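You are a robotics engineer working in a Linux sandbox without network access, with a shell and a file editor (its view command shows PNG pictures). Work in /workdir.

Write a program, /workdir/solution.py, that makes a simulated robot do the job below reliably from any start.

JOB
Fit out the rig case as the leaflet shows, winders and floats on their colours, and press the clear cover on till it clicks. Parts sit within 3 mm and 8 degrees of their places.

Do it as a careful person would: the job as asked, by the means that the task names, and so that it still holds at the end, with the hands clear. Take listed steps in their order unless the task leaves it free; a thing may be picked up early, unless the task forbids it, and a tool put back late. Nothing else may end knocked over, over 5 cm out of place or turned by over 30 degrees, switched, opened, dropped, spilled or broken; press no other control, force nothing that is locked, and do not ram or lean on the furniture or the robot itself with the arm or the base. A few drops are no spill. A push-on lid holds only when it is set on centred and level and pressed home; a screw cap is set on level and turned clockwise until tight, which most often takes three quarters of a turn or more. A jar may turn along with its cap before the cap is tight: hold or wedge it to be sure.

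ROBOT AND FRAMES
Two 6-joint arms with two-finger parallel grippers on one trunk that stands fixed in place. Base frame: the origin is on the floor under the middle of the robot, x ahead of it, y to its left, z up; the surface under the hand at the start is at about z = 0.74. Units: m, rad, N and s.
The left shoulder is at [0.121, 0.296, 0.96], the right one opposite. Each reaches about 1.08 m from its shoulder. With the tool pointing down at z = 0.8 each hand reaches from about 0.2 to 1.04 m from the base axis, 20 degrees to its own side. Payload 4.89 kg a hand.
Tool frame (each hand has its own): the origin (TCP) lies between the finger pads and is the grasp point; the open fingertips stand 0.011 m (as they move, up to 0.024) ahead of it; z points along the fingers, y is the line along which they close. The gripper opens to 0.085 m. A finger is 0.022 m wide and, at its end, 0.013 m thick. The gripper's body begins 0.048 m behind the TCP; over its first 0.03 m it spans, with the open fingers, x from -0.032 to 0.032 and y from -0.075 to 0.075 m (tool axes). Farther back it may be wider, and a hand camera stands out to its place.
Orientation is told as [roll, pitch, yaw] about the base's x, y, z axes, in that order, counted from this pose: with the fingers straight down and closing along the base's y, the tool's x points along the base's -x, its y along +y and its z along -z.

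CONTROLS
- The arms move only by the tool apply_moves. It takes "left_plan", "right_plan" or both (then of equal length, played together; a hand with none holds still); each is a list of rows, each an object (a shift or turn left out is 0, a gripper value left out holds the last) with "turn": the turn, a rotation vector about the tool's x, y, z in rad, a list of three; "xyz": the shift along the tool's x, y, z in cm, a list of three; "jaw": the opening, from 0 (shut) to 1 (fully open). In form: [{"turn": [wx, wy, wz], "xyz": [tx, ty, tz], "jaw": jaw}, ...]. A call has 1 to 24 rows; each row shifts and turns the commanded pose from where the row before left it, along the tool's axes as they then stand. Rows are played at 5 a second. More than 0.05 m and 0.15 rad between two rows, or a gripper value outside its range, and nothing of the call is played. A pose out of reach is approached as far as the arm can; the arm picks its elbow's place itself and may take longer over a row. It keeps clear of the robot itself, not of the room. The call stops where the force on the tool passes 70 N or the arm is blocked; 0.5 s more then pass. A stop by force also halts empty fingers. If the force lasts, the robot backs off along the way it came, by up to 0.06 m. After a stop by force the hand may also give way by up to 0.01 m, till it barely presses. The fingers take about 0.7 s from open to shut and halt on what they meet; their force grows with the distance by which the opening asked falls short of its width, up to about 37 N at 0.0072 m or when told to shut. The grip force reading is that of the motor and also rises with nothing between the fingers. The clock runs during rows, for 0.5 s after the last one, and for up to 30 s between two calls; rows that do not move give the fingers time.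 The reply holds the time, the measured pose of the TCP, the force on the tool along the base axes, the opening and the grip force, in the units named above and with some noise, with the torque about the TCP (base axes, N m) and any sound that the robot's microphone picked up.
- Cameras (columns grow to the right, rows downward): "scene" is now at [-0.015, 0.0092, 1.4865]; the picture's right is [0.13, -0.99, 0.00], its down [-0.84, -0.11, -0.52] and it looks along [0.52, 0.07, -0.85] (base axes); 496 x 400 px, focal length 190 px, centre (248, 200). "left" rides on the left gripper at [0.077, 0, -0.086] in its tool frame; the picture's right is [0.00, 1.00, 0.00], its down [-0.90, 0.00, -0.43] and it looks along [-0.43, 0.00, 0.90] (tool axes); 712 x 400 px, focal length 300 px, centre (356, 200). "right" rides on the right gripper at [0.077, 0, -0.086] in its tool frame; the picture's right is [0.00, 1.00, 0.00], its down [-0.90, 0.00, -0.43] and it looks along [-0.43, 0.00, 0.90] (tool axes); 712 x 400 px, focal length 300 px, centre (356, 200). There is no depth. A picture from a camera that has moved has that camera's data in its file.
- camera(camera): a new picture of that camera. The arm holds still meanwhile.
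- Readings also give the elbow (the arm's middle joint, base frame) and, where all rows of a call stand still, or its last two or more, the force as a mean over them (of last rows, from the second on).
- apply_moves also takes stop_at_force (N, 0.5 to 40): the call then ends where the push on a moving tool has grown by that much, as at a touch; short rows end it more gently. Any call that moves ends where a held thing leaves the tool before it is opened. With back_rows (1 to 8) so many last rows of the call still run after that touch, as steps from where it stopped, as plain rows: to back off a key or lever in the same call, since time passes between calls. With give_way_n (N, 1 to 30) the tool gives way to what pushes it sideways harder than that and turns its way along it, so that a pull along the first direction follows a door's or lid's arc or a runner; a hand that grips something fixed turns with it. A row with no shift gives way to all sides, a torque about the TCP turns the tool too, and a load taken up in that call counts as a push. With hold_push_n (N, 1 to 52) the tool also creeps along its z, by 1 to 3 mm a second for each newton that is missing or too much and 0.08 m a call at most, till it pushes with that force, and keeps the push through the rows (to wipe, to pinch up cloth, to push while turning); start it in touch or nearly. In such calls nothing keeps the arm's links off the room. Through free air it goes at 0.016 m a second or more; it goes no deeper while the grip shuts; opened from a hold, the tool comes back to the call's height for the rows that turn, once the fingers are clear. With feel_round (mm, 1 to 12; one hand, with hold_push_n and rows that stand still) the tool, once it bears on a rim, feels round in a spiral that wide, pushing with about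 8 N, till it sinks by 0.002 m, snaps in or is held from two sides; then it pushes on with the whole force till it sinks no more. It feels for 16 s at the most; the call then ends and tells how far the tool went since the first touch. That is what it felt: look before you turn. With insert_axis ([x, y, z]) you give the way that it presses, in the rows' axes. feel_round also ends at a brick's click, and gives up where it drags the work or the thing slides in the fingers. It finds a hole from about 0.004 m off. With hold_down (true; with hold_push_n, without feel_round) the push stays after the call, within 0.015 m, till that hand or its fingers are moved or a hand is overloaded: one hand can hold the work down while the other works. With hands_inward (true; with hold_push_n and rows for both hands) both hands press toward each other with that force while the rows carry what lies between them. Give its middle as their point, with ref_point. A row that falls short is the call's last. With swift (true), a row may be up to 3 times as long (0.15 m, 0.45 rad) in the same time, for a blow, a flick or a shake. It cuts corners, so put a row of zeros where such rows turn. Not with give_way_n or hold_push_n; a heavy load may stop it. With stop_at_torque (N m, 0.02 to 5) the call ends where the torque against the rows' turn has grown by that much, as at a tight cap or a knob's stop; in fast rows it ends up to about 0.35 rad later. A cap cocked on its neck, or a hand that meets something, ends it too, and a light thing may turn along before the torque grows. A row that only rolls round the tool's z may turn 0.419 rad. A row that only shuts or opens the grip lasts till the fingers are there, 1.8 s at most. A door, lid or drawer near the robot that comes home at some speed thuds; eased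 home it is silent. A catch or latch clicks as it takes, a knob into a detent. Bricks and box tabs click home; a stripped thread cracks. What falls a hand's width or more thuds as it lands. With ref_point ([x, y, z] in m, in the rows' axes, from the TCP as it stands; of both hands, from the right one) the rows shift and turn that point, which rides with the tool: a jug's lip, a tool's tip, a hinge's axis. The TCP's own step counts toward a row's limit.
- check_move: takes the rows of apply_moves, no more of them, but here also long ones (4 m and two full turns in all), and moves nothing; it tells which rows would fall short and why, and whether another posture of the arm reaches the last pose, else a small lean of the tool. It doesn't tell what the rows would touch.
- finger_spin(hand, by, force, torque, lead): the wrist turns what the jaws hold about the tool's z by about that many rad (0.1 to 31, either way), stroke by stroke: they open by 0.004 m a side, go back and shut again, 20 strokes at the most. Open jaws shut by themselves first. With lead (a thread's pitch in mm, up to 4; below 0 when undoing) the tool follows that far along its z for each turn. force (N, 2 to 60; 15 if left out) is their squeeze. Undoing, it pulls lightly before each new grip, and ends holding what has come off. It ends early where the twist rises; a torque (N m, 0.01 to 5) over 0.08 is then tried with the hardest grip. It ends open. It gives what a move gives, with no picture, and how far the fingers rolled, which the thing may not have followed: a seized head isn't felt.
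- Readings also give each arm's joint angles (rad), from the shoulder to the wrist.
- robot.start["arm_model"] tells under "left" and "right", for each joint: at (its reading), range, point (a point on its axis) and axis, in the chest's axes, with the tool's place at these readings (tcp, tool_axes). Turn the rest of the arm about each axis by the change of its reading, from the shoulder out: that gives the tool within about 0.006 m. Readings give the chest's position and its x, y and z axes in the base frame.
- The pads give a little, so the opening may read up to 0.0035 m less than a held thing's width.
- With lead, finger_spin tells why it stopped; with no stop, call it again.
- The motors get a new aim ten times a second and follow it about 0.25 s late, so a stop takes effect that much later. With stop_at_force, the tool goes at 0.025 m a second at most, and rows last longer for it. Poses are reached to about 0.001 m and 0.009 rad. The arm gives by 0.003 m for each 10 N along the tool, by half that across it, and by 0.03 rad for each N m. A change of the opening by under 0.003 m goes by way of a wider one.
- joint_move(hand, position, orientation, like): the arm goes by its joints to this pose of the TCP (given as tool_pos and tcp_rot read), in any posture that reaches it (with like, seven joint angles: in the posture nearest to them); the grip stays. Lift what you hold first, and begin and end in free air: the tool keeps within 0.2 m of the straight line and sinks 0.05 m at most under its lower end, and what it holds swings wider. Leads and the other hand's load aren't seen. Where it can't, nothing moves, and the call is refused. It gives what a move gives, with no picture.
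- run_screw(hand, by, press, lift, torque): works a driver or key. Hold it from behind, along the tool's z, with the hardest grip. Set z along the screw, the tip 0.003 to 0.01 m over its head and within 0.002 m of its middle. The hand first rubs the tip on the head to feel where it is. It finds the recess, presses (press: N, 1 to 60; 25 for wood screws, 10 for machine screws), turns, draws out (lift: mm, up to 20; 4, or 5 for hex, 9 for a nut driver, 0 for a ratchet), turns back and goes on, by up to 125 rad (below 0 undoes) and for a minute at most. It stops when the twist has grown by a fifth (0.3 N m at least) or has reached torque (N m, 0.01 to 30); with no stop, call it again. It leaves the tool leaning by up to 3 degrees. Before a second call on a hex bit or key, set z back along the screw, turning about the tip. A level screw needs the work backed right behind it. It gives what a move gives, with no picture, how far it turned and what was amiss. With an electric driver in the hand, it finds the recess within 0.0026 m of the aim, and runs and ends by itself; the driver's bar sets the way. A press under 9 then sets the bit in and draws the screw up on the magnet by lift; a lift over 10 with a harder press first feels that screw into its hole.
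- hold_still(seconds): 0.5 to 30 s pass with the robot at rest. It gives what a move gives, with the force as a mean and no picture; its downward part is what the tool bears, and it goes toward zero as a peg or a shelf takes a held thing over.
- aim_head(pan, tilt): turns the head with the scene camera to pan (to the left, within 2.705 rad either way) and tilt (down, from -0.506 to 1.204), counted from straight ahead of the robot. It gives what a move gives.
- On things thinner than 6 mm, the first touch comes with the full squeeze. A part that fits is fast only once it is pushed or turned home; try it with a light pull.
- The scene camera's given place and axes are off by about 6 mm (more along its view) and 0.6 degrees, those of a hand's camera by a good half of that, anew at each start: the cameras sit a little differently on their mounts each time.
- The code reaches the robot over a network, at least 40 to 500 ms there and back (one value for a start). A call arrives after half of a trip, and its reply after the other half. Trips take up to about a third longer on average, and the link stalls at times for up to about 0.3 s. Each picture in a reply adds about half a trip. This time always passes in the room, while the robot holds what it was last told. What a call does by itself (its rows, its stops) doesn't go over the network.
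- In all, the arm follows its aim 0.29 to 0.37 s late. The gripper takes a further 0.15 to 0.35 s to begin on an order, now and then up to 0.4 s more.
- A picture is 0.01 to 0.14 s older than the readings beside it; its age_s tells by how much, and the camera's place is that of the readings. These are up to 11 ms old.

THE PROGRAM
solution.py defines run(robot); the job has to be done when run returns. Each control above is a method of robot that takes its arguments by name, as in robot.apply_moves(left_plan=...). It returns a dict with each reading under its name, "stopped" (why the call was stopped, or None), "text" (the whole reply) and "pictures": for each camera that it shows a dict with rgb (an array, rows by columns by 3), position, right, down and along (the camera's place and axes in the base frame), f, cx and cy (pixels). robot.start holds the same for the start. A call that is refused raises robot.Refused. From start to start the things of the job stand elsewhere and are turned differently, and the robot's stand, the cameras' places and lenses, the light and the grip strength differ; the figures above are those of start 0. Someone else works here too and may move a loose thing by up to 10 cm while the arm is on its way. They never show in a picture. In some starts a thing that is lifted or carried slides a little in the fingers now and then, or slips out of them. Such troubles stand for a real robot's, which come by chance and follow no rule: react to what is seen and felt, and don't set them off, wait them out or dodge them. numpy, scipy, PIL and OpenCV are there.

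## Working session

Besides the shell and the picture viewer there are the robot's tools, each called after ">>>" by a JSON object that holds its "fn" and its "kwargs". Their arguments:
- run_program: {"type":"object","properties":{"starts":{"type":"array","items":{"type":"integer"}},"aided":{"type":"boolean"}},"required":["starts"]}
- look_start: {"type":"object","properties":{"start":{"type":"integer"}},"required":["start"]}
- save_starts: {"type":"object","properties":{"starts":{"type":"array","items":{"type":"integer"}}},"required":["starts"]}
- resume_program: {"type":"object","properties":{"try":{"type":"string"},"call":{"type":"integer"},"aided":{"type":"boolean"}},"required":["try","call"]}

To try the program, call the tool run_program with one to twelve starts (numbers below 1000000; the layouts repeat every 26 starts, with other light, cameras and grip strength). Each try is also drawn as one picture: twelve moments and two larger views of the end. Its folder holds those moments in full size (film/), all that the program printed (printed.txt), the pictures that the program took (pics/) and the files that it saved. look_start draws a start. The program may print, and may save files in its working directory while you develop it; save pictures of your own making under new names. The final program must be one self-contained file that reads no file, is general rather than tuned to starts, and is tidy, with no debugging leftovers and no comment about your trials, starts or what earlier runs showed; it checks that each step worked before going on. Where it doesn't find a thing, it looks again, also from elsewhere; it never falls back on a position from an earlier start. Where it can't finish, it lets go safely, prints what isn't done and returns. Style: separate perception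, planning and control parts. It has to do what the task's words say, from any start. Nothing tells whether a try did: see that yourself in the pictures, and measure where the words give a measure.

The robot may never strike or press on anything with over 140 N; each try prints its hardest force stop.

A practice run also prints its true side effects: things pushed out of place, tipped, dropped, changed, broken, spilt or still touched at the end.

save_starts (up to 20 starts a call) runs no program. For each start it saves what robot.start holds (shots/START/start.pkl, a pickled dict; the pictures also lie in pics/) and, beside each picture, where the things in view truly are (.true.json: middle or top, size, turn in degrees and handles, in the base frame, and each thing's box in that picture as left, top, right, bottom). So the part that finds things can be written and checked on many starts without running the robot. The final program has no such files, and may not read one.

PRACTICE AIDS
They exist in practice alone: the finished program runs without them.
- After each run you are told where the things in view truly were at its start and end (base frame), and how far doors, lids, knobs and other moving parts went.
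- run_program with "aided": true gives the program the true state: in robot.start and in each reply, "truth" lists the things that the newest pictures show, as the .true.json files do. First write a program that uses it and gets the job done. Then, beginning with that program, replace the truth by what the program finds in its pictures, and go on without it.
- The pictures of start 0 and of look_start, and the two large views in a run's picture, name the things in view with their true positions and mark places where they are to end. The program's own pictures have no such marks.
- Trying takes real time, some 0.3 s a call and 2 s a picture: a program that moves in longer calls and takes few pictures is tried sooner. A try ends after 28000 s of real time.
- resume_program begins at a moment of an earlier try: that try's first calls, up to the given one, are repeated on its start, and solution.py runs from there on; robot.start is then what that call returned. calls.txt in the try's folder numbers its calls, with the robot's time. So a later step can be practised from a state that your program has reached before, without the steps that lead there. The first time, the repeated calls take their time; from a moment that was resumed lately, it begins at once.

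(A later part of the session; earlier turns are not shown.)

```bash
cd /workdir; pkill -f "mem.txt"; head -c 3500 runs/017_start92/log.txt; echo ......; tail -c 2000 runs/017_start92/log.txt; awk '{print $2,$3}' runs/017_start92/calls.txt | head -0; head -30 runs/017_start92/calls.txt | cut -c1-200
```

```text
case [np.float64(0.88), np.float64(0.94)]
calibrated right 6 0.83
  [123] survey cover 0.00 at [ 489.4 -326.9  782. ] tilt 0.0 yaw 86.8 | err [-0.6  1.1 -0. ] true tilt 0 yaw -93.0
  [123] survey long divider 0.00 at [389.7  45.4 770.8] tilt 0.0 yaw -90.0 | err [-0.3  0.4  0.8] true tilt 0 yaw -90.0
  [123] survey short divider 0.00 at [264.3 115.1 770.1] tilt 0.0 yaw -89.8 | err [-0.7  0.1  0.1] true tilt 0 yaw -90.0
  [123] survey red winder 0.00 at [203.  129.5 766.5] tilt 91.0 yaw -115.4 | err [-1.  -0.5  0.5] true tilt 0 yaw 145.0
  [123] survey blue winder 0.00 at [563.2 139.  766.4] tilt 89.7 yaw -5.8 | err [0.2 0.  0.4] true tilt 0 yaw 82.0
  [123] survey orange winder 0.00 at [561.5  60.2 767.7] tilt 90.3 yaw -84.0 | err [-0.5  0.2  1.7] true tilt 0 yaw 37.0
  [123] survey tub 0.00 at [248.7  39.1 767.5] tilt 1.9 yaw 7.6 | err [-0.3  0.1  1.5] true tilt 0 yaw 114.0
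  [123] survey yellow winder 0.00 at [304.6 193.8 775.7] tilt 90.3 yaw 88.7 | err [-0.4 -0.2  0.7] true tilt 0 yaw 172.0
  [123] survey green winder 0.00 at [501.8 -13.8 775.3] tilt 89.7 yaw 99.6 | err [-0.2  0.2  0.3] true tilt 9 yaw 12.0
  [123] survey orange float 0.00 at [564.8 -71.9 767. ] tilt 0.0 yaw -4.6 | err [-0.2  0.1  0. ] true tilt 0 yaw -77.0
  [123] survey white float 0.00 at [180.1  -0.9 770.2] tilt 7.5 yaw -1.2 | err [-0.9 -0.9  3.2] true tilt 0 yaw -24.0
  [123] survey small sinker 0.00 at [505.9 237.8 758. ] tilt 0.0 yaw -28.3 | err [-0.1 -0.2 -0. ] true tilt 0 yaw 112.0
  [123] survey large sinker 0.00 at [577.2  -8.2 762. ] tilt 0.0 yaw -5.1 | err [ 0.2 -0.2 -0. ] true tilt 0 yaw -58.0
  [155] examine long divider none
  [164] sighted long divider 0.84 at [389.7  45.5 772.6] tilt 0.0 yaw -89.9 | err [-0.3  0.5  2.6] true tilt 0 yaw -90.0
  [196] examine long divider none
  [196] sighted long divider 0.75 at [389.6  45.5 772.8] tilt 0.4 yaw -89.9 | err [-0.4  0.5  2.8] true tilt 0 yaw -90.0
  [228] examine long divider none
  [228] sighted long divider 0.33 at [390.  180.9 772.5] tilt 0.0 yaw 89.7 | err [  0.  135.9   2.5] true tilt 0 yaw -90.0
  [260] examine long divider none
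  [286] sighted long divider 0.72 at [389.5  45.2 771.3] tilt 0.0 yaw -90.0 | err [-0.5  0.2  1.3] true tilt 0 yaw -90.0
  [318] examine long divider none
  [318] sighted long divider 0.64 at [389.4  45.2 771.1] tilt 0.2 yaw -89.9 | err [-0.6  0.2  1.1] true tilt 0 yaw -90.0
  [350] examine long divider none
  [350] sighted long divider 0.46 at [688.  157.6 773.3] tilt 0.0 yaw 39.5 | err [298.  112.6   3.3] true tilt 0 yaw -90.0
  [382] examine long divider none
  [439] sighted long divider 0.70 at [386.1  39.5 760.1] tilt 0.0 yaw -90.0 | err [-3.9 -5.5 -9.9] true tilt 0 yaw -90.0
  [471] examine long divider none
  [471] sighted long divider 0.60 at [390.7  26.2 775. ] tilt 1.1 yaw -89.8 | err [  0.7 -18.8   5. ] true tilt 0 yaw -90.0
  [503] examine long divider none
  [503] sighted long divider 0.43 at [ 207.3 -411.4  787.8] tilt 10.2 yaw -84.1 | err [-182.7 -456.4   17.8] true tilt 0 yaw -90.0
  [535] examine long divider none
long divider: it can't be found
  [567] examine short divider none
CRASH    self.fit_part(name)
    ~~~~~~~~~~~~~^^^^^^
  File "solution.py", line 2017, in fit_part
    if not self.lookout.locate(name):
           ~~~~~~~~~~~~~~~~~~~^^^^^^
  File "solution.py", line 1764, in locate
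    for fits in self.sightings(name, last):
                ~~~~~~~~~~~~~~^^^^^^^^^^^^
  File "solution.py", line 1755, in sightings
    yield surveyed(last.p, 0.14) + ......
t 0.0 yaw -90.0 | err [-3.9 -5.5 -9.9] true tilt 0 yaw -90.0
  [471] examine long divider none
  [471] sighted long divider 0.60 at [390.7  26.2 775. ] tilt 1.1 yaw -89.8 | err [  0.7 -18.8   5. ] true tilt 0 yaw -90.0
  [503] examine long divider none
  [503] sighted long divider 0.43 at [ 207.3 -411.4  787.8] tilt 10.2 yaw -84.1 | err [-182.7 -456.4   17.8] true tilt 0 yaw -90.0
  [535] examine long divider none
long divider: it can't be found
  [567] examine short divider none
CRASH    self.fit_part(name)
    ~~~~~~~~~~~~~^^^^^^
  File "solution.py", line 2017, in fit_part
    if not self.lookout.locate(name):
           ~~~~~~~~~~~~~~~~~~~^^^^^^
  File "solution.py", line 1764, in locate
    for fits in self.sightings(name, last):
                ~~~~~~~~~~~~~~^^^^^^^^^^^^
  File "solution.py", line 1755, in sightings
    yield surveyed(last.p, 0.14) + (in_case() if near_case else [])
          ~~~~~~~~^^^^^^^^^^^^^^
  File "solution.py", line 1747, in surveyed
    return scene.search(self.survey(middle, radius), [name], *around(middle, radius))
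           ~~~~~~~~~~~~^^^^^^^^^^^^^^^^^^^^^^^^^^^^^^^^^^^^^^^^^^^^^^^^^^^^^^^^^^^^^^
  File "solution.py", line 934, in search
    else self.search_upright(views, name, low, high)) if pose is not None]
         ~~~~~~~~~~~~~~~~~~~^^^^^^^^^^^^^^^^^^^^^^^^
  File "solution.py", line 924, in search_upright
    for rough in spot_oblongs(views, paints[:1], low, high, top, np.ptp(corners, axis=0)[:2], 0.012, 0.002):
                 ~~~~~~~~~~~~^^^^^^^^^^^^^^^^^^^^^^^^^^^^^^^^^^^^^^^^^^^^^^^^^^^^^^^^^^^^^^^^^^^^^^^^^^^^^^
  File "solution.py", line 724, in spot_oblongs
    scores.append(cv2.matchTemplate(share, template, cv2.TM_CCORR))
                  ~~~~~~~~~~~~~~~~~^^^^^^^^^^^^^^^^^^^^^^^^^^^^^^^
cv2.error: OpenCV(4.12.0) /io/opencv/modules/imgproc/src/templmatch.cpp:1168: error: (-215:Assertion failed) (depth == CV_8U || depth == CV_32F) && type == _templ.type() && _img.dims() <= 2 in function 'matchTemplate'


 cpu 62
1 0.1 s check_move
2 3.2 s apply_moves
3 3.3 s check_move
4 5.2 s apply_moves
5 5.2 s camera
6 5.4 s check_move
7 7.0 s apply_moves
8 7.1 s camera
9 9.5 s check_move
10 12.2 s apply_moves
11 12.3 s camera
12 12.4 s check_move
13 16.1 s apply_moves
14 16.1 s camera
15 16.3 s check_move
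16 18.1 s apply_moves
17 18.3 s camera
18 18.4 s check_move
19 22.1 s apply_moves
20 22.2 s camera
21 22.3 s check_move
22 26.0 s apply_moves
23 26.1 s camera
24 26.2 s check_move
25 28.1 s apply_moves
26 28.2 s camera
27 38.7 s check_move
28 42.4 s apply_moves
29 42.5 s check_move
30 45.2 s apply_moves
```

```bash
cd /workdir; cat src/g_lookout.py
```

```text
# ---------------------------------------------------------------- control: looking round

LOOK_DOWN = 0.44
OVERVIEWS = ((0.5, 0.22, 0.25), (0.42, 0.15, LOOK_DOWN), (0.45, 0.45, 0.3))
CALIBRATION_VIEWS = ((0.0, 0.3, 0.0), (1.5, 0.1, 0.06), (1.5, 0.2, -0.08), (0.0, 0.0, 0.08),
                     (-1.5, 0.2, 0.08), (-1.5, 0.0, -0.06))
SURE = {"winder": 0.55, "tub": 0.55, "float": 0.44, "sinker": 0.42, "divider": 0.45, "cover": 0.45}


def leaning(yaw, pitch):
    return yawed(yaw) @ turn([0, pitch, 0]) @ TOOL_DOWN


def camera_at(hand, place, axes):
    """The tool pose with these axes that brings the hand's camera to this place."""
    return Pose(place - axes @ hand.camera.mount.p, axes)


class Lookout:
    """Takes the hand cameras round and keeps the scene up to date."""

    def __init__(self, hands):
        self.hands, self.scene = hands, Scene()
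        self.calibrated = {}
        self.hand = hands["right"]

    def use(self, hand):
        """Make this the working hand; the other one gets out of its way."""
        for other in self.hands.values():
            if other is not hand:
                other.park()
        self.hand = hand
        return hand

    def view_from(self, hand, poses):
        """A list with the view from the first of these poses that the hand gets to, or an empty one."""
        for pose in list(itertools.compress(poses, hand.arm.inverse(poses)[1] > 0.1))[:8]:
            if self.use(hand).travel(pose):
                return [hand.look()]
        return []

    def ready_hands(self):
        return sorted(self.calibrated.values(), key=lambda hand: hand is not self.hand)

    def overview(self, hand, stations):
        return [view for x, y, pitch in stations for view in
                self.view_from(hand, [camera_at(hand, [x, y * hand.side, TABLE + 0.51], leaning(0, pitch))])]

    def case_views(self, hand, stations=CALIBRATION_VIEWS):
        """Views of the case from all round."""
        case, views = self.scene.case, []
        for yaw, pitch, aside in stations:
            poses = []
            for spin in (0, 0.4, -0.4):
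                axes = leaning(wrap(2 * case.yaw + np.pi) / 2 + yaw + spin, pitch)
                right, down, along = (axes @ hand.camera.mount.R).T
                poses.append(camera_at(hand, case.p - 0.22 * along + 0.04 * down + aside * right, axes))
            views += self.view_from(hand, poses)
        return views

    def calibrate(self, hand):
        """Refine the hand camera's mount and white balance on the empty case, and read its colours."""
        scene = self.scene
        for _ in range(3):
            views = self.case_views(hand)
            if len(views) < 4:
                return
            guesses = [fit_case([view], [spot_case([view], *around(scene.case.p, 0.13))])[0] for view in views]
            scene.case = guesses[-1]
            if all(np.linalg.norm(guess.p - scene.case.p) < 0.018 and abs(wrap(guess.yaw - scene.case.yaw)) < 0.06
                   for guess in guesses):
                case, score = fit_case(views, guesses, calibrate=True)
                print("calibrated", hand.name, len(views), round(score, 2))  #DBG
                if score > 0.7:
                    hand.camera.gains = white_balance(views, case)
                    scene.case, scene.seats = case, seats(*read_colours(views, case))
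                    self.calibrated[hand.name] = hand
                    return
                hand.camera.mount = hand.camera.given

    def get_bearings(self):
        """Find the case and the board, calibrate the cameras, and survey the table."""
        scene, overviews = self.scene, []
        for stations in (OVERVIEWS[:2], OVERVIEWS[2:]):
            for hand in (self.hands["right"], self.hands["left"]):
                views = self.overview(hand, stations)
                overviews += views
                if scene.case is None:
                    fits = [fit_case([view], [spot_case([view], *WORK_AREA)])[::-1] for view in views]
                    print("case", [round(f[0], 2) for f in fits])  #DBG
                    score, case = best_of(fits)
                    scene.case = case if score > 0.4 else None
                if scene.case is not None and hand.name not in self.calibrated:
                    self.calibrate(hand)
            scene.board = find_board(overviews) if self.calibrated else None
            if scene.board is not None:
                break
        else:
            return False
        views = self.survey(scene.board.p, 0.3)
        scene.leaflet = find_leaflet(overviews + views, scene.board)
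        scene.assign(["cover"], scene.search(overviews, ["cover"], *WORK_AREA))
        for name, place in HOLDERS.items():
            scene.assign([name], [(*scene.refit(name, views, scene.board @ Pose(place)), name)])
        self.find_loose(views, scene.board.p, 0.32)
        return True

    def find_loose(self, views, middle, radius):
        """Look anew for all round parts that were last seen within this radius, or not at all."""
        scene = self.scene
        for kinds in (("winder", "tub"), ("float",), ("sinker",)):
            names = [name for name in SHAPES if SHAPES[name].kind in kinds and name not in scene.seated
                     and (name not in scene.poses or np.abs(scene.poses[name].p - middle)[:2].max() < radius - 0.02)]
            scene.assign(names, scene.search(views, names, *around(middle, radius)))

    def survey(self, middle, radius):
        """Views from straight above that cover this radius round a point."""
        spread = radius - 0.13
        offsets = ((-0.45, 0.75), (0.4, 0.75), (1.0, 0.6), (1.0, -0.7), (0.4, -0.85), (-0.45, -0.85))
        if spread < 0.05:
            spread, offsets = 0.06, ((-0.5, 1.0), (1.0, 0.0), (-0.5, -1.0))
        views = []
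        for offset in offsets:
            x, y = middle[:2] + spread * np.array(offset)
            for hand in self.ready_hands():
                place = [max(x, 0.27), y, TABLE + 0.36]
                taken = self.view_from(hand, [camera_at(hand, place, leaning(yaw, LOOK_DOWN)) for yaw in (0, 0.6, -0.6)])
                views += taken
                if taken:
                    break
        return views

    def close_views(self, point, facings, height):
        """Views from close over the point, taken from well apart and near these yaws."""
        for hand in self.ready_hands():
            views = []
            for facing in facings:
                yaws = sorted(np.arange(-np.pi, np.pi, np.pi / 8), key=lambda yaw: abs(wrap(yaw - facing)))
                poses = [Pose([point[0] + ahead, point[1], height], leaning(yaw, 0))
                         for ahead in (0, 0.025, 0.05) for yaw in yaws]
                views += self.view_from(hand, [pose for pose in poses if all(
                    angle_between(pose.R[:, 0], view.tool.R[:, 0]) > 1.1 for view in views)])
            if len(views) == len(facings):
                return views
        return []

    def examine(self, name, guess, wary=True):
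        """Look closely for the thing near this pose; True if it is there."""
        scene, shape = self.scene, SHAPES[name]
        facing, apart = (0.0, 0.7) if shape.round else (wrap(2 * guess.yaw) / 2, 1.0)
        height = max(TABLE + 0.125, guess.outward(shape.points)[:, 2].max() + 0.075)
        views = self.close_views(guess.p, (facing - apart, facing + apart), height)
        if views and scene.in_case(guess.p, 0.05):
            self.track_case(views[-1])
        score, pose = scene.fit_closely(name, views, guess)
        note("examine", name, score, pose)  #DBG
        if score < SURE[shape.kind]:
            return False
        if wary and name in SINKERS and name not in scene.felt:
            for other in set(SINKERS) - {name, *scene.seated, *scene.felt}:
                rival, place = scene.fit_round(other, scene.sights(views, pose.p, [name, other]), pose.p, closely=True)
                note("rival", other, rival, place)  #DBG
                if rival > score + 0.07 and np.linalg.norm(place.p - pose.p) < 0.008:
                    scene.relabel(name, other, place)
                    return name in scene.poses and self.examine(name, scene.poses.pop(name), wary=False)
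        scene.poses[name] = pose
        scene.refresh(views, pose.p, name)
        return True

    def sightings(self, name, last):
        """Lists of fits of a missing thing, from ever farther round where it was last."""
        scene = self.scene

        def surveyed(middle, radius):
            return scene.search(self.survey(middle, radius), [name], *around(middle, radius))

        def in_case():
            views = self.case_views(self.ready_hands()[0], CALIBRATION_VIEWS[:5])
            return scene.search_case(views, name) if views and SHAPES[name].round and self.track_case(views[0]) else []

        near_case = last is not None and scene.in_case(last.p, 0.06)
        if last is not None:
            yield surveyed(last.p, 0.14) + (in_case() if near_case else [])
        yield surveyed(scene.board.p, 0.32)
        yield surveyed(scene.case.p, 0.32) + ([] if near_case else in_case())

    def locate(self, name):
        """Find the thing where it was last seen, else nearby, else anywhere; True if it is found."""
        last = self.scene.poses.pop(name, None)
        if last is not None and self.examine(name, last):
            return True
        for fits in self.sightings(name, last):
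            for score, pose, _ in ranked(fits)[:3]:
                note("sighted", name, score, pose)  #DBG
                if score > 0.8 * FOUND[SHAPES[name].kind] and self.examine(name, pose):
                    return True
        return False

    def track_case(self, view, hidden=()):
        """Update the case's pose from a view; False if the view doesn't show it well enough."""
        scene = self.scene
        bodies = scene.bodies() + list(hidden)
        case, score = fit_case([view], [scene.case], bodies)
        if score < 0.6:
            case, score = max((case, score), fit_case([view], [spot_case([view], *around(case.p, 0.13))], hidden),
                              key=lambda fit: fit[1])
        note("case", "case", score, case)  #DBG
        if score > 0.45:
            scene.move_case(case)
        return score > 0.45
```

```bash
cd /workdir; cat src/h_job.py
```

```text
# ---------------------------------------------------------------- control: carrying one thing

FEELING_ROUND = np.vstack([np.zeros((1, 3)), 1.2 * circle(4), 2.3 * circle(8)[[1, 5, 3, 7, 0, 4, 2, 6]]]) * MM


class Carry:
    """Carries out a planned transfer of one thing."""

    def __init__(self, lookout, name, transfer):
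        self.lookout, self.scene, self.name, self.shape = lookout, lookout.scene, name, SHAPES[name]
        self.transfer, self.hand = transfer, lookout.hands[transfer.hand]
        self.held = transfer.grip.tool.inverse()

    def take(self):
        """Grip the thing and lift it."""
        scene, hand, name, stance = self.scene, self.hand, self.name, self.transfer.take
        if not hand.travel(stance.tool):
            raise Setback("there is no way to it")
        score, pose = scene.refit(name, [hand.look()], scene.poses[name], NEAR)
        note("confirm", name, score, pose)  #DBG
        if score < 0.55 * SURE[self.shape.kind]:
            raise Setback("it isn't where it was")
        free = hand.descend(stance.tool.shifted(0.024 * UP), 4, 4 * MM)
        if free:
            hand.line_up(stance.tool, 0.8 * MM)
            free = hand.lower(stance.tool.p[2], 3, 2 * MM)
        if not free and hand.tool.p[2] > stance.tool.p[2] + 2 * MM:
            print("   touched", (hand.tool.p - stance.tool.p) * 1000)  #DBG
            raise Obstruction(hand.name, stance.tool)
        centred = self.held.p[1]
        self.held = hand.tool.inverse() @ stance.thing
        self.held.p[1] = centred
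        hand.set_opening(0)
        print("   width", hand.opening, self.transfer.grip.width, hand.read("gripper_force"))  #DBG
        self.check_width()
        note("gripped", name, 0, hand.tool @ self.held)  #DBG
        hand.load, hand.load_width = self.held.outward(bulk(name)), self.transfer.grip.width
        hand.rise()

    def check_width(self):
        """Make sure that the fingers have the right thing; the sinkers are told apart by their width."""
        scene, width = self.scene, self.hand.opening
        if self.name in SINKERS and self.transfer.grip.width == self.shape.size[0]:
            for other in set(SINKERS) - scene.seated:
                if abs(width - SHAPES[other].size[0]) < MM:
                    scene.felt.add(other)
                    scene.relabel(self.name, other, scene.poses[self.name])
        if abs(width - self.transfer.grip.width) > 2 * MM:
            self.hand.let_go(self.transfer.take.opening)
            raise Setback("the grip had the wrong width")

    def leave(self, stance):
        self.scene.poses[self.name] = self.hand.tool @ self.held
        self.hand.let_go(stance.opening)

    def set_down(self):
        """Leave the thing on a free spot."""
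        hand, stance = self.hand, self.transfer.leave
        goal = stance.thing @ self.held.inverse()
        if not hand.travel(goal):
            raise Setback("there is no way to the free spot")
        free = hand.descend(goal.shifted(-1.5 * MM * UP), 2, 0.8 * MM)
        print("   set down", free, (hand.tool.p - goal.p) * 1000)  #DBG
        self.leave(stance)

    def put_back(self):
        """Leave the thing where it was taken, or else right below the hand."""
        hand, stance = self.hand, self.transfer.take
        goal = stance.thing @ self.held.inverse()
        if hand.travel(goal):
            self.thread(goal, 0.018, np.eye(3))
        else:
            hand.lower(TABLE, 3, 2 * MM)
        self.leave(stance)

    def thread(self, goal, depth, axes, beyond=3 * MM):
        """Lower the thing into a holder this deep; where it lands on the rim, feel round for the way in."""
        hand, stops, offsets = self.hand, [], list(FEELING_ROUND @ axes.T)
        while offsets and len(stops) < 18:
            target = goal.shifted(offsets[0])
            hand.line_up(target)
            free = hand.lower(goal.p[2] - beyond, 5, 1.2 * MM)
            miss = hand.tool.p - target.p
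            print("   thread", free, offsets[0] * 1000, miss * 1000, hand.read("force"))  #DBG
            stops.append(miss[2])
            repeats = 5 if self.shape.kind == "divider" else 2
            slid = len(stops) >= repeats and np.ptp(stops[-repeats:]) < MM and miss[2] < depth - 3 * MM
            if free or slid or miss[2] < 2.8 * MM:
                return True
            if np.hypot(*miss[:2]) < 0.7 * MM or len(stops) > 2:
                offsets.pop(0)
            hand.lift(2.5 * MM)
        return False

    def insert(self):
        """Bring the thing into its place in the case, and leave it there."""
        scene, hand, name, stance = self.scene, self.hand, self.name, self.transfer.leave
        place, fall = scene.case.inverse() @ stance.thing, SHORT_FALL.get(name, 0)
        depth = SEAT_DEPTH[self.shape.kind] - fall
        aside = [0, -3 * MM * (name == "short divider"), depth + 5 * MM]
        goal = lambda shift=0: scene.case @ place.shifted(shift) @ self.held.inverse()
        for _ in range(3):
            if not hand.travel(goal()):
                raise Setback("there is no way to the case")
            if self.case_stays():
                if not hand.descend(goal(aside), 4, 3 * MM):
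                    hand.lift(3 * MM)
                if self.case_stays():
                    break
        else:
            raise Setback("the case doesn't stay put")
        if not self.thread(goal(), depth, scene.case.R, 0 if fall else 3 * MM):
            raise Setback("it doesn't go into its place")
        if name == "cover":
            self.press_home(goal())
        self.leave(stance)

    def case_stays(self):
        """Look at the case, which is loose; False if it has been moved."""
        pose, before = self.hand.tool @ self.held, self.scene.case.outward(CASE_BLOCK)
        note("held", self.name, 0, pose)  #DBG
        self.lookout.track_case(self.hand.look(), [pose.outward(points) for points, _ in self.shape.pieces])
        return np.abs(self.scene.case.outward(CASE_BLOCK) - before).max() < 6 * MM

    def press_home(self, goal):
        hand = self.hand
        for force in (32, 40):
            hand.lower(goal.p[2] - 0.015, force, MM)
            print("   pressed", force, (hand.tool.p - goal.p) * 1000, hand.sounds[-3:])  #DBG
            if any("snap" in sound or "click" in sound for sound in hand.sounds[-4:]):
                return
        raise NoClick("it doesn't click")


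# ---------------------------------------------------------------- control: the job

class Job:
    def __init__(self, robot):
        readings = dict(robot.start)
        self.hands = {name: Hand(robot, name, readings) for name in HANDS}
        self.lookout = Lookout(self.hands)
        self.scene = self.lookout.scene
        self.obstructed = []

    def planner(self, name, without=()):
        planner = Planner({hand.name: hand.arm for hand in self.lookout.ready_hands()}, self.scene, name, without)
        planner.refused += self.obstructed
        return planner

    def checked(self, planner, plan):
        """The first transfer of this planning function that the robot itself finds within reach, or None."""
        for _ in range(14):
            transfer = plan()
            if transfer is None:
                break
            hand = self.lookout.use(self.hands[transfer.hand])
            hand.set_opening(transfer.take.opening)
            short = [stance.tool for stance in (transfer.take, transfer.leave) if hand.way_to(stance.tool) is None]
            print("   plan", transfer.hand, round(transfer.cost, 1), transfer.grip.cost, "refused", len(short))  #DBG
            if not short:
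                return transfer
            planner.refused += [(hand.name, tool) for tool in short]
        return None

    def carry_out(self, name, transfer, ending):
        """Take the thing and end with this step. After a setback the hand is left empty and clear."""
        carry = Carry(self.lookout, name, transfer)
        hand = carry.hand
        try:
            try:
                carry.take()
                ending(carry)
            except Setback:
                if hand.holding:
                    carry.put_back()
                raise
        finally:
            if hand.load_width:
                note("lost", name, 0, hand.tool)  #DBG
                self.scene.poses[name] = Pose([*hand.tool.p[:2], TABLE + 0.02], (hand.tool @ carry.held).R)
                hand.let_go(hand.opening + 0.008)

    def make_room(self, name):
        """Move a loose neighbour away that keeps the fingers from this thing; False if there is none."""
        scene, start = self.scene, self.scene.poses[name]
        gaps = {other: np.linalg.norm(pose.p - start.p) for other, pose in scene.poses.items()
                if other != name and other not in scene.seated and SHAPES[other].round}
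        for other in sorted(gaps, key=gaps.get):
            if gaps[other] < 0.1 and self.planner(name, [other]).can_take(start) and self.lookout.locate(other):
                planner = self.planner(other)
                transfer = self.checked(planner, lambda: planner.stopover(scene.poses[other], scene.seat(other), start.p))
                if transfer is not None:
                    print("   moving aside", other)  #DBG
                    self.carry_out(other, transfer, Carry.set_down)
                    return True
        return False

    def advance(self, name):
        """Bring a thing that has just been seen one step nearer to its place; False if there is no way."""
        scene, planner = self.scene, self.planner(name)
        start, seat = scene.poses[name], scene.seat(name).shifted(SHORT_FALL.get(name, 0) * UP)
        transfer = self.checked(planner, lambda: planner.transfer(start, [seat]))
        if transfer is not None:
            self.carry_out(name, transfer, Carry.insert)
            self.check_seats([name], [self.lookout.hand.look()])
            return True
        transfer = self.checked(planner, lambda: planner.stopover(start, seat)) if SHAPES[name].round else None
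        if transfer is not None:
            self.carry_out(name, transfer, Carry.set_down)
            return True
        return self.make_room(name)

    def check_seats(self, names, views):
        """Count as seated those of these things that the views, or else a closer look, find in their places."""
        scene = self.scene
        self.lookout.track_case(views[-1])
        for name in names:
            scene.seated.add(name)
            scene.move_case(scene.case)
            if not scene.shows_seated(name, views) and self.lookout.locate(name) and not scene.at_seat(name, scene.poses[name]):
                print(f"{name}: it isn't in its place")
                scene.seated.remove(name)
            scene.move_case(scene.case)

    def fit_part(self, name):
        """Go on with one thing till it sits in its place or nothing more can be done about it."""
        scene = self.scene
        self.obstructed = []
        for _ in range(9):
            try:
                if name in scene.seated:
                    return
                if not self.lookout.locate(name):
                    print(f"{name}: it can't be found")
                    return
                if name != "cover" and scene.at_seat(name, scene.poses[name]):
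                    scene.seated.add(name)
                elif not self.advance(name):
                    print(f"{name}: the fingers can't get at it")
                    return
            except Setback as setback:
                print(f"{name}: {setback}")
                if isinstance(setback, NoClick):
                    return
                if isinstance(setback, Obstruction):
                    self.obstructed.append(setback.args)
                    point = setback.args[1].p
                    self.lookout.find_loose(self.lookout.survey(point, 0.14), point, 0.14)

    def do(self):
        scene, parts = self.scene, [name for name in SHAPES if name != "cover"]
        if not self.lookout.get_bearings():
            return
        for name, pose in self.scene.poses.items(): note("survey", name, 0, pose)  #DBG
        for _ in range(3):
            for name in parts:
                self.fit_part(name)
            views = self.lookout.case_views(self.lookout.ready_hands()[0], CALIBRATION_VIEWS[::2])
            if views:
                self.check_seats([name for name in parts if name in scene.seated], views)
            if scene.seated.issuperset(parts):
                self.fit_part("cover")
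            if "cover" in scene.seated:
                return


def run(robot):
    job = Job(robot)
    try:
        job.do()
        job.lookout.hand.park()
    except (Setback, robot.Refused) as trouble:
        print(f"Gave up: {trouble}")
    undone = [name for name in SHAPES if name not in job.scene.seated]
    print("Not in place: " + ", ".join(undone) if undone else "The rig case is fitted out and closed.")
```

```bash
cd /workdir; cat src/f_hand.py
```

```text
# ---------------------------------------------------------------- control: one hand

TRAVEL_HEIGHT = TABLE + 0.092
MOST_ROWS = 24


class Setback(Exception):
    """A step didn't work out; the job looks again and goes on from what it finds."""


class Slip(Setback):
    def __str__(self):
        return "it slipped out of the fingers"


class NoClick(Setback):
    pass


class Obstruction(Setback):
    """Raised with the hand's name and the pose that it didn't get down to."""

    def __str__(self):
        return "the fingers touched something on the way down"


def rows_through(start, poses):
    """The rows that lead the tool from the start through these poses."""
    steps = [a.inverse() @ b for a, b in zip([start] + poses, poses)]
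    return [{"xyz": (100 * step.p).tolist(), "turn": turn_vector(step.R).tolist()} for step in steps]


def straight(start, shift, step):
    count = max(1, int(np.ceil(np.linalg.norm(shift) / step)))
    return [start.shifted(shift * (k + 1) / count) for k in range(count)]


class Aim:
    """The pose that the robot is told to hold. The arm misses it a little, so it is estimated (Kalman)."""

    def __init__(self, tool):
        self.pose, self.spread = tool, np.diag([1 * MM] * 3 + [0.003] * 3) ** 2

    def move(self, pose):
        """Rows are relative, so an error in the turn carries over into the place."""
        carry = np.eye(6)
        carry[:3, 3:] = np.cross(pose.p - self.pose.p, np.eye(3))
        self.pose = pose
        self.spread = carry @ self.spread @ carry.T + np.diag([0.05 * MM] * 3 + [1e-4] * 3) ** 2

    def halt(self, tool):
        """A touch ended a descent where the tool now is."""
        self.move(Pose([*self.pose.p[:2], tool.p[2]], self.pose.R))
        self.spread[2, 2] += MM ** 2

    def observe(self, tool, scatter):
        miss = self.pose.step_to(tool)
        if np.linalg.norm(miss[:3]) > 6 * MM or np.linalg.norm(miss[3:]) > 0.03:
            self.spread = self.spread + np.diag([5 * MM] * 3 + [0.02] * 3) ** 2
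        gain = self.spread @ np.linalg.inv(self.spread + np.diag([scatter] * 3 + [0.0025] * 3) ** 2)
        self.pose = self.pose.nudged(gain @ miss)
        self.spread = self.spread - gain @ self.spread


class Hand:
    """An arm with its gripper and camera. The hands share one dict of the latest readings."""

    def __init__(self, robot, name, readings):
        self.robot, self.name, self.readings = robot, name, readings
        chest = Pose(readings["chest position"], np.array(readings["chest axes"]).T)
        self.arm = Kinematics(readings["arm_model"][name], chest)
        self.camera = Camera(readings["pictures"][name], self.tool)
        self.side = 1 if name == "left" else -1
        self.aim = Aim(self.tool)
        self.load, self.load_width = np.zeros((0, 3)), 0.0
        self.sounds = []
        self.parked = False

    def read(self, what):
        return np.array(self.readings[f"{self.name}_{what}"])

    @property
    def tool(self):
        return Pose(self.read("tool_pos"), Rotation.from_euler("xyz", self.read("tcp_rot")).as_matrix() @ TOOL_DOWN)

    @property
    def opening(self):
        return float(self.read("gripper_width"))

    @property
    def holding(self):
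        return self.opening > 0.6 * self.load_width > 0

    def look(self):
        return View(self.robot.camera(camera=self.name)["pictures"][self.name], self.camera, self.tool, self.opening)

    def play(self, rows, **options):
        """Play the rows; returns why the robot stopped short, if it did."""
        self.parked = False
        for first in range(0, len(rows), MOST_ROWS):
            reply = self.robot.apply_moves(**{f"{self.name}_plan": rows[first:first + MOST_ROWS]}, **options)
            self.readings.update(reply)
            self.sounds.append(str(reply.get("heard")))
            if reply["stopped"]:
                return reply["stopped"]
        return None

    def move(self, poses, rest, **options):
        """Lead the tool through the poses; False if a touch that was asked for ended that."""
        start = self.aim.pose
        stopped = self.play(rows_through(start, poses) + [{}] * rest, **options)
        if not stopped:
            self.aim.move(poses[-1])
            self.aim.observe(self.tool, 0.6 * MM + 0.025 * np.linalg.norm(poses[-1].p - ([start] + poses)[-2].p))
        elif "as much as was asked" in stopped:
            self.aim.halt(self.tool)
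        else:
            self.aim = Aim(self.tool)
            raise Slip() if "left the tool" in stopped else Setback(f"the {self.name} hand was stopped on its way")
        if self.load_width and not self.holding:
            raise Slip()
        return not stopped

    def shift(self, step):
        """Make a short move through free air: a shift and a turn."""
        count = int(max(np.linalg.norm(step[:3]) / 0.008, np.linalg.norm(step[3:]) / 0.05)) + 1
        self.move([self.aim.pose.nudged(step * (k + 1) / count) for k in range(count)], 1)

    def line_up(self, goal, tolerance=0.4 * MM):
        """Bring the tool exactly over the goal, going by its readings."""
        for _ in range(3):
            miss = self.tool.step_to(goal) * [1, 1, 0, 1, 1, 1]
            if np.linalg.norm(miss[:3]) < tolerance and abs(miss[5]) < 8 * tolerance and np.linalg.norm(miss[3:]) < 0.015:
                return
            self.shift(miss)

    def lower(self, height, force, step):
        """Go straight down to this height, ever slower; False if a touch ended that."""
        poses, drop = [self.aim.pose], self.aim.pose.p[2] - height
        while drop > 0.1 * MM:
            row = min(drop, np.clip((drop - 0.015) / 4, step, 5 * MM))
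            poses.append(poses[-1].shifted(-row * UP))
            drop -= row
        return len(poses) == 1 or self.move(poses[1:], 0, stop_at_force=force)

    def descend(self, goal, force, step):
        """Go over the goal and down to it; False if a touch ended that."""
        miss = self.aim.pose.step_to(goal) * [1, 1, 0, 1, 1, 1]
        if np.linalg.norm(miss[:3]) > 0.5 * MM or np.linalg.norm(miss[3:]) > 0.005:
            self.shift(miss)
        return self.lower(goal.p[2], force, step)

    def lift(self, height):
        self.shift(np.r_[height * UP, 0, 0, 0])

    def set_opening(self, opening):
        self.play([{"jaw": float(np.clip(opening / FULL_OPENING, 0, 1))}, {}])

    def let_go(self, opening):
        self.load, self.load_width = np.zeros((0, 3)), 0.0
        self.set_opening(opening)
        self.rise()

    def raised(self, pose):
        """The pose, lifted if need be till hand and load pass over everything."""
        lowest = pose.outward(np.vstack([hand_corners(0.02), self.load]))[:, 2].min()
        return pose.shifted(max(0.0, TRAVEL_HEIGHT - lowest) * UP)

    def rise(self):
        shift = self.raised(self.aim.pose).p - self.aim.pose.p
        if shift[2] > 3 * MM:
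            self.move(straight(self.aim.pose, shift, 0.012), 0)

    def route(self, waypoints):
        """Poses at travel height from where the hand is over each of the waypoints; gently with a load."""
        poses, joints = [self.raised(self.aim.pose)], self.read("joint angles")[self.arm.live]
        for waypoint in map(self.raised, waypoints):
            poses += map(self.raised, self.arm.path(poses[-1], joints, waypoint, 0.028 if self.load_width else 0.045))
            joints = self.arm.inverse([waypoint])[0][0]
        return poses

    def in_reach(self, poses):
        """Whether the robot itself finds these poses within reach, in this order."""
        picked = np.unique(np.linspace(0, len(poses) - 1, MOST_ROWS).round().astype(int))
        rows = rows_through(self.aim.pose, [poses[k] for k in picked])
        try:
            return "every row is in reach" in self.robot.check_move(**{f"{self.name}_plan": rows})["text"]
        except self.robot.Refused:
            return False

    def way_to(self, goal):
        """A checked route to over the goal, straight or else bent away from the robot; or None."""
        if self.arm.inverse([self.raised(goal)])[1][0] < 0.03:
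            return None
        middle = (self.tool.p + goal.p) / 2
        detour = Pose([max(middle[0], 0.42), middle[1], max(middle[2], 0.9)], TOOL_DOWN)
        for waypoints in ([goal], [detour, goal]):
            poses = self.route(waypoints)
            if self.in_reach(poses + [goal.shifted([-2 * MM, 0, -3 * MM])]):
                return poses[1:]
        return None

    def travel(self, goal):
        """Go up and across to over the goal; False, with no move made, if there is no way."""
        self.rise()
        poses = self.way_to(goal)
        if poses is not None:
            self.move(poses, 2)
        return poses is not None

    def park(self):
        if not self.parked:
            self.parked = self.travel(Pose([0.4, 0.38 * self.side, 1.4], TOOL_DOWN))
```

```bash
cd /workdir; cat src/d_kinematics.py src/e1_terrain.py src/e2_grasps.py
```

```text
# ---------------------------------------------------------------- planning: the arm

STAND_EDGE = np.array([0.14, 0.78])


def gap_to(points, start, end):
    """Least distance of each row of points from a segment, or from that row's own segment."""
    start, along = np.atleast_2d(start)[:, None], np.atleast_2d(end - start)[:, None]
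    share = (((points - start) * along).sum(2) / (along ** 2).sum(2)).clip(0, 1)
    return np.linalg.norm(points - start - share[..., None] * along, axis=2).min(1)


class Kinematics:
    """Forward and inverse kinematics of one arm, in the posture it starts in."""

    def __init__(self, model, chest):
        ranges = np.array(model["range"])
        self.live = np.flatnonzero(ranges[:, 1] > ranges[:, 0])
        self.low, self.high = ranges[self.live].T
        self.home = np.array(model["at"])[self.live]
        self.points = chest.outward(np.array(model["point"])[self.live])
        self.axes = unit(np.array(model["axis"])[self.live] @ chest.R.T)
        self.tcp = chest.outward(model["tcp"])
        self.tool_axes = chest.R @ np.array(model["tool_axes"]).T
        self.foot = self.points[0]

    def forward(self, q):
        """Tool places and axes, joint points and joint axes for rows of joint angles."""
        R = np.broadcast_to(np.eye(3), (len(q), 3, 3))
        t = np.zeros((len(q), 3))
        points, axes = [], []
        for j in range(6):
            points.append(R @ self.points[j] + t)
            axes.append(R @ self.axes[j])
            R = R @ turn(np.outer(q[:, j] - self.home[j], self.axes[j]))
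            t = points[-1] - R @ self.points[j]
        return R @ self.tcp + t, R @ self.tool_axes, np.stack(points, 1), np.stack(axes, 1)

    def inverse(self, poses):
        """Joint angles for the poses, and how far (rad) each stays inside the arm's limits."""
        places = np.array([pose.p for pose in poses])
        frames = np.array([pose.R for pose in poses])
        bearing = lambda p: np.arctan2(p[..., 1] - self.foot[1], p[..., 0] - self.foot[0])
        q = np.tile(self.home, (len(poses), 1))
        q[:, 0] += self.axes[0, 2] * wrap(bearing(places) - bearing(self.tcp))
        _, R, _, axes = self.forward(q)
        rest = turn_vector(frames @ R.transpose(0, 2, 1))
        q[:, 5] += (rest * axes[:, 5]).sum(1)
        for _ in range(20):
            p, R, points, axes = self.forward(q)
            error = np.hstack([places - p, 0.3 * turn_vector(frames @ R.transpose(0, 2, 1))])
            miss = np.linalg.norm(error, axis=1)
            if miss.max() < 1e-4:
                break
            J = np.concatenate([np.cross(axes, p[:, None] - points), 0.3 * axes], 2)
            step = np.linalg.solve(J @ J.transpose(0, 2, 1) + 1e-4 * np.eye(6),
                                   J @ error[..., None])[..., 0]
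            q += step / np.maximum(1, np.abs(step).max(1, keepdims=True) / 0.5)
        q[:, 5] = wrap(q[:, 5])
        room = np.minimum(q - self.low, self.high - q).min(1)
        room = np.minimum.reduce([room, (q[:, 2] - 0.45) / 2, q[:, 4] - 0.3, np.pi - 0.3 - q[:, 4],
                                  8 * (self.body_gap(points, p, R[..., 1]) + 0.008)])
        return q, np.where(miss < 1e-3, room, -1.0)

    def body_gap(self, joints, tcp, closing):
        """How far wrist and hand keep from the upper arm, the shoulders and the stand under them."""
        wrist = np.stack([joints[:, 4], (joints[:, 4] + joints[:, 5]) / 2, joints[:, 5]], 1)
        hand = np.stack([tcp + share * (joints[:, 5] - tcp) for share in (0.2, 0.45, 0.7)], 1)
        fingers = np.stack([tcp + 0.035 * closing, tcp - 0.035 * closing], 1)
        both, across = np.concatenate([wrist, hand], 1), self.foot * [1, -1, 1]
        off_stand = lambda points: np.linalg.norm(np.maximum(points[..., ::2] - STAND_EDGE, 0), axis=2).min(1)
        return np.minimum.reduce([
            gap_to(wrist, joints[:, 1], joints[:, 2] + joints[:, 1] - joints[:, 0]) - 0.146,
            gap_to(both, across, across * [0.7, 0.68, 1]) - 0.182,
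            gap_to(hand, self.foot - 0.16 * UP, self.foot) - 0.17,
            off_stand(fingers) - 0.035, off_stand(both) - 0.045])

    def path(self, start, q_start, goal, step):
        """Poses along a straight line to the goal, turning the way the wrist can."""
        q_goal = self.inverse([goal])[0][0]
        tilts = [swing(-UP, pose.axis) for pose in (start, goal)]
        yaws = [Pose(R=turn(-tilt) @ pose.R @ TOOL_DOWN.T).yaw
                for tilt, pose in zip(tilts, (start, goal))]
        change = q_goal - q_start
        by_joints = change[0] * self.axes[0, 2] + change[5] * self.axes[5, 2]
        spin = by_joints + wrap(yaws[1] - yaws[0] - by_joints)
        angle = np.hypot(spin, np.linalg.norm(tilts[1] - tilts[0]))
        count = int(max(1, np.ceil(np.linalg.norm(goal.p - start.p) / step), np.ceil(angle / 0.125)))
        return [Pose(start.p + s * (goal.p - start.p),
                     turn(tilts[0] + s * (tilts[1] - tilts[0])) @ yawed(yaws[0] + s * spin) @ TOOL_DOWN)
                for s in np.arange(1, count + 1) / count]


# ---------------------------------------------------------------- planning: free room

HAND_BODY = np.array([((-32, -45, -100), (32, 45, -48)), ((-52, -17, -116), (-30, 17, -79)),
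                      ((30, -16, -116), (97, 16, -82)), ((-36, -36, -200), (36, 36, -100))]) * MM
WRIST_RADIUS = 0.07


def box_surface(low, high, spacing):
    lines = [np.linspace(a, b, int(np.ceil((b - a) / spacing)) + 1) for a, b in zip(low, high)]
    points = np.stack(np.meshgrid(*lines), -1).reshape(-1, 3)
    return points[(np.isclose(points, low) | np.isclose(points, high)).any(1)]


@functools.cache
def hand_surface(opening_mm):
    """Points (tool frame) all over the hand at this opening."""
    fingers = finger_boxes(opening_mm * MM)
    return np.vstack([box_surface(*box, (3 if box[1, 2] > -0.02 else 6) * MM) for box in fingers]
                     + [box_surface(*box, 9 * MM) for box in HAND_BODY])


def hand_corners(opening):
    return np.vstack([box_corners(*box) for box in (*finger_boxes(opening), *HAND_BODY)])


def obstacles(scene, without):
    """Convex bodies round all that is known to stand on the table."""
    bodies = [*map(scene.case.outward, CASE_BODIES), *map(scene.board.outward, BOARD_BODIES), *scene.bodies(without)]
    if "cover" in scene.poses and "cover" not in without:
        bodies.append(scene.poses["cover"].outward(COVER_BLOCK))
    if scene.leaflet is not None:
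        for share in np.arange(0, 1, 0.05):
            left, right = (LEAFLET_WIDTH / 2 + (0.01 if share < limit else 0.8) for limit in (0.9, 0.3))
            corners = box_corners((-left, share * LEAFLET_DEPTH - 0.005, 0),
                                  (right, LEAFLET_DEPTH + 0.1, (share + 0.05) * LEAFLET_HEIGHT))
            bodies.append(scene.leaflet.outward(corners))
    return bodies


class Terrain:
    """How high things stand on the table, in mm on a 1 mm grid, widened by each of the margins."""

    CORNER, CELLS = np.array([-0.1, -0.9]), (1800, 1400)
    MARGINS = (1, 2, 3, 5, 8)

    def __init__(self, bodies):
        heights = np.zeros(self.CELLS, np.uint8)
        for corners in sorted(bodies, key=lambda corners: corners[:, 2].max()):
            hull = cv2.convexHull(np.round((corners[:, :2] - self.CORNER) / MM).astype(np.int32))
            cv2.fillConvexPoly(heights, hull, int(np.clip((corners[:, 2].max() - TABLE) / MM + 0.5, 0, 255)))
        self.heights = heights
        self.widened = [cv2.dilate(heights, cv2.getStructuringElement(cv2.MORPH_ELLIPSE, (2 * margin + 1,) * 2))
                        for margin in self.MARGINS]
        self.coarse = cv2.dilate(heights, np.ones((2 * int(WRIST_RADIUS / MM),) * 2, np.uint8))

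    def level(self, heights, points):
        cells = np.round((points[..., :2] - self.CORNER) / MM).astype(int)
        return TABLE + MM * heights[cells[..., 1].clip(0, self.CELLS[0] - 1), cells[..., 0].clip(0, self.CELLS[1] - 1)]

    def room(self, points):
        """The widest margin (mm) by which the points keep clear, when lowered to their place."""
        points = points[points[:, 2] < self.level(self.widened[-1], points) + 0.8 * MM]
        room = 0
        for margin, heights in zip(self.MARGINS, self.widened):
            if (points[:, 2] < self.level(heights, points) + 0.8 * MM).any():
                break
            room = margin
        return room

    def clears_wrist(self, joints):
        """For rows of joint points: whether forearm and wrist stay over everything."""
        points = np.concatenate([joints[:, 3:], (joints[:, 2:3] + joints[:, 3:4]) / 2], 1)
        return (points[..., 2] - WRIST_RADIUS > self.level(self.coarse, points)).all(1)


# ---------------------------------------------------------------- planning: grips and transfers

PAD = 11 * MM
STEEPEST = np.radians(58)
CHANGE_OF_HANDS = 2.0


class Grip:
    """A way to hold a thing: the tool's pose in the thing's frame, and the width between the pads.

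    Made from the middle of the fingertips, the way the fingers point and the line they close on."""

    def __init__(self, tips, along, closing, width, cost=0.0):
        along = unit(along)
        self.tool = Pose(np.subtract(tips, fingertip_lead(width) * along),
                         np.column_stack([np.cross(closing, along), closing, along]))
        self.width, self.cost = width, cost


def slanted_grips(shape):
    """Grips across a round thing that also serve where its axis is level."""
    radius, half = shape.size[0] / 2, shape.size[2] / 2
    for degrees, cost in ((45, 2.0), (38, 2.5), (52, 2.5), (33, 3.0), (57, 3.0),
                          (90, 3.0), (75, 3.5), (105, 3.5), (120, 4.0)):
        sine, cosine = np.sin(np.radians(degrees)), np.cos(np.radians(degrees))
        for low, extra in ((2 * MM, 0.0), (4.5 * MM, 2.0)):
            across = min(radius - low - PAD * abs(cosine), max(PAD * cosine, 6 * MM))
            height = -2 * MM if shape.kind == "float" else low - half + PAD * sine
            if degrees >= 75:
                height = {"float": 4 * MM, "sinker": -5 * MM}.get(shape.kind, 0.0) - 6 * MM * cosine
            for side in (1, -1):
                yield Grip([across, 0, height], [sine, 0, -cosine], [0, side, 0], 2 * radius, cost + extra)


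def top_grips(name):
    """Grips from above on a standing thing; on a round one they may lean a little."""
    shape = SHAPES[name]
    top, width = shape.size[2] / 2, 15.7 * MM if name == "cover" else shape.size[1]
    heights = {"divider": [top - 18 * MM, top - 12 * MM], "cover": [top - 14 * MM], "tub": [4 * MM, 7 * MM],
               "sinker": [top - 23 * MM, top - 20 * MM], "float": [-3 * MM, 0]}[shape.kind]
    shifts = {"long divider": (0, 20, -20, 40, -40), "short divider": (0, 10, -10)}.get(name, (0,))
    leans = (0, 0.2, -0.2, 0.4, -0.4) if shape.round else (0, 0.15, -0.15)
    for (rank, height), shift, lean in itertools.product(enumerate(heights), shifts, leans):
        yield Grip([(shift + 8 * lean) * MM, 0, height + 2 * MM * abs(lean)], [np.sin(lean), 0, -np.cos(lean)],
                   [0, 1, 0], width, 1.5 * rank + abs(shift) / 15 + 2 * abs(lean))


@functools.cache
def grips_of(name):
    shape = SHAPES[name]
    grips = list(slanted_grips(shape)) if shape.round else []
    if shape.kind == "winder":
        grips += [Grip([-height * MM, 0, 0], [1, 0, 0], UP, shape.size[2], cost)
                  for height, cost in ((5, 0), (10, 1.5), (14, 3))]
    else:
        grips += top_grips(name)
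    return sorted(grips, key=lambda grip: grip.cost)


def likenesses(shape):
    """The turns that leave a thing looking the same."""
    count = 24 if shape.round else 2
    turns = list(yawed(np.arange(count) * 2 * np.pi / count))
    if shape.kind == "winder":
        turns += [axes @ turn([np.pi, 0, 0]) for axes in turns]
    return [Pose(R=axes) for axes in turns]


def plumbed(shape, pose):
    """The same pose of a round thing, with its x pointing as far down as it can."""
    if not shape.round or abs(pose.axis[2]) > 0.995:
        return pose
    across = unit(np.cross(UP, pose.axis))
    return Pose(pose.p, np.column_stack([np.cross(across, pose.axis), across, pose.axis]))


class Stance:
    """Where the tool stands to take or leave a thing, and how far the fingers open there."""

    def __init__(self, thing, tool, opening, joints, cost):
        self.thing, self.tool, self.opening, self.joints, self.cost = thing, tool, opening, joints, cost


class Transfer:
    """One hand's way of taking a thing and leaving it elsewhere."""

    def __init__(self, hand, grip, take, leave):
        self.hand, self.grip, self.take, self.leave = hand, grip, take, leave
        self.cost = grip.cost + take.cost + leave.cost + 0.1 * abs(take.joints[5] - leave.joints[5])


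class Planner:
    """Plans how the hands can move one thing among all the others."""

    TAKE_GAPS, LEAVE_GAPS = (9, 6, 4, 2.5), (4, 2.5, 1.5)

    def __init__(self, arms, scene, name, without=()):
        self.arms, self.scene, self.name, self.shape = arms, scene, name, SHAPES[name]
        self.terrain = Terrain(obstacles(scene, [name, *without]))
        self.refused = []

    def doubt(self, hand, tool):
        """The cost of being like poses that the robot has found out of reach."""
        alike = [other for name, other in self.refused if name == hand
                 and np.linalg.norm(other.p - tool.p) < 0.02 and angle_between(other.axis, tool.axis) < 0.15]
        return sum(np.inf if angle_between(other.R[:, 0], tool.R[:, 0]) < 0.4 else 2.0 for other in alike)

    def stances(self, hand, grip, poses, gaps):
        """The free and reachable stances for this grip with the thing at any of these poses, best first."""
        arm, terrain, width = self.arms[hand], self.terrain, round(grip.width / MM)
        things = [plumbed(self.shape, pose) @ likeness for pose in poses for likeness in likenesses(self.shape)]
        pairs = [(thing, thing @ grip.tool) for thing in things]
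        pairs = [(thing, tool) for thing, tool in pairs if -tool.axis[2] > np.cos(STEEPEST)
                 and abs(tool.R[2, 1]) < 0.8 and terrain.room(tool.outward(hand_surface(width)))]
        if not pairs:
            return []
        joints, room = arm.inverse([tool for _, tool in pairs] + [tool.shifted(0.09 * UP) for _, tool in pairs])
        joints, slack = joints[:len(pairs)], np.minimum(*np.split(room, 2))
        found = []
        for (thing, tool), q, free, clear in zip(pairs, joints, slack, terrain.clears_wrist(arm.forward(joints)[2])):
            if free < 0.04 or not clear:
                continue
            rooms = [(terrain.room(tool.outward(hand_surface(round(width + 2 * gap)))), gap) for gap in gaps]
            cost, gap = min((4 / margin + 6 / gap if margin else np.inf, gap) for margin, gap in rooms)
            cost += 3 * angle_between(tool.axis, -UP) + 10 * max(0, 0.3 - free) + 0.15 * abs(q[5]) + self.doubt(hand, tool)
            if np.isfinite(cost):
                found.append(Stance(thing, tool, min(grip.width + 2 * gap * MM, FULL_OPENING), q, cost))
        return sorted(found, key=lambda stance: stance.cost)

    def transfer(self, start, goals):
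        """The best way to bring the thing from one pose to any of the goals, or None."""
        best, least = None, np.inf
        for grip in grips_of(self.name):
            for rank, hand in enumerate(self.arms):
                if grip.cost + CHANGE_OF_HANDS * rank + 3.5 > least:
                    break
                takes = self.stances(hand, grip, [start], self.TAKE_GAPS)
                leaves = self.stances(hand, grip, goals, self.LEAVE_GAPS) if takes else []
                for take, leave in itertools.product(takes[:8], leaves[:8]):
                    transfer = Transfer(hand, grip, take, leave)
                    if transfer.cost + CHANGE_OF_HANDS * rank < least:
                        best, least = transfer, transfer.cost + CHANGE_OF_HANDS * rank
        return best

    def free_spots(self, near):
        """Points on the flat of the board or table with room all round, the handiest first."""
        scene = self.scene
        known = [scene.board.outward(BOARD.points), scene.case.outward(CASE_BLOCK)] + scene.bodies()
        if scene.leaflet is not None:
            known.append(scene.leaflet.outward(block(LEAFLET_WIDTH / MM, 0, 0, 0)))
        hull = cv2.convexHull(np.vstack(known)[:, :2].astype(np.float32))
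        grid = floor_grid(hull.min((0, 1)), hull.max((0, 1)), 0, 0.01).reshape(-1, 3)
        grid = grid[[cv2.pointPolygonTest(hull, (float(x), float(y)), True) > 0.03 for x, y, _ in grid]]
        grid = grid[[not scene.in_case(point) for point in grid]]
        grid[:, 2] = self.terrain.level(self.terrain.heights, grid)
        radii = np.arange(3, 60, 3) * MM
        rings = self.terrain.level(self.terrain.heights, grid[:, None, None] + np.multiply.outer(radii, circle(72)))
        steps = rings - grid[:, None, None, 2]
        blocked = (steps > MM).any(2) | ((steps < -MM).any(2) & (radii < self.shape.size[0] / 2 + 8 * MM))
        room = np.where(blocked.any(1), radii[blocked.argmax(1)], radii[-1])
        cost = np.linalg.norm((grid - near)[:, :2], axis=1) - 8 * room
        usable = (grid[:, 2] < BOARD_TOP + MM) & (room > self.shape.size[0] / 2 + 10 * MM)
        spots = []
        for spot in grid[usable][np.argsort(cost[usable])]:
            if all(np.linalg.norm(spot - other) > 0.05 for other in spots):
                spots.append(spot)
        return spots

    def standing_at(self, spot):
        axes = upright(self.shape)
        yaws = np.arange(8) * np.pi / 8 if self.shape.kind == "winder" else [0.0]
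        return [Pose(spot + self.shape.depth(axes) * UP, yawed(yaw) @ axes) for yaw in yaws]

    def lying_at(self, spot):
        """Poses on this spot in which the thing lies so that it can be stood up there."""
        attitudes = [np.eye(3)] if self.shape.kind == "winder" else lying(6, 2 * np.pi)
        poses = [Pose(spot + self.shape.depth(axes) * UP, axes) for axes in attitudes]
        return [pose for pose in poses if self.transfer(pose, self.standing_at(spot))]

    def can_take(self, start):
        return any(self.stances(hand, grip, [start], self.TAKE_GAPS) for grip in grips_of(self.name) for hand in self.arms)

    def stopover(self, start, seat, shunned=None):
        """A way to stand the thing, or else to lay it, on a free spot on the way to its seat; or None."""
        if not self.can_take(start):
            return None
        spots = [spot for spot in self.free_spots((start.p + seat.p) / 2)[:12]
                 if (shunned is None or np.linalg.norm(spot - shunned) > 0.1)
                 and self.transfer(self.standing_at(spot)[0], [seat])]
        for poses_at in (self.standing_at, self.lying_at):
            ways = filter(None, (self.transfer(start, poses_at(spot)) for spot in spots))
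            found = [(way.cost + 0.5 * rank, way) for rank, way in enumerate(itertools.islice(ways, 3))]
            if found:
                return min(found, key=lambda pair: pair[0])[1]
        return None
```

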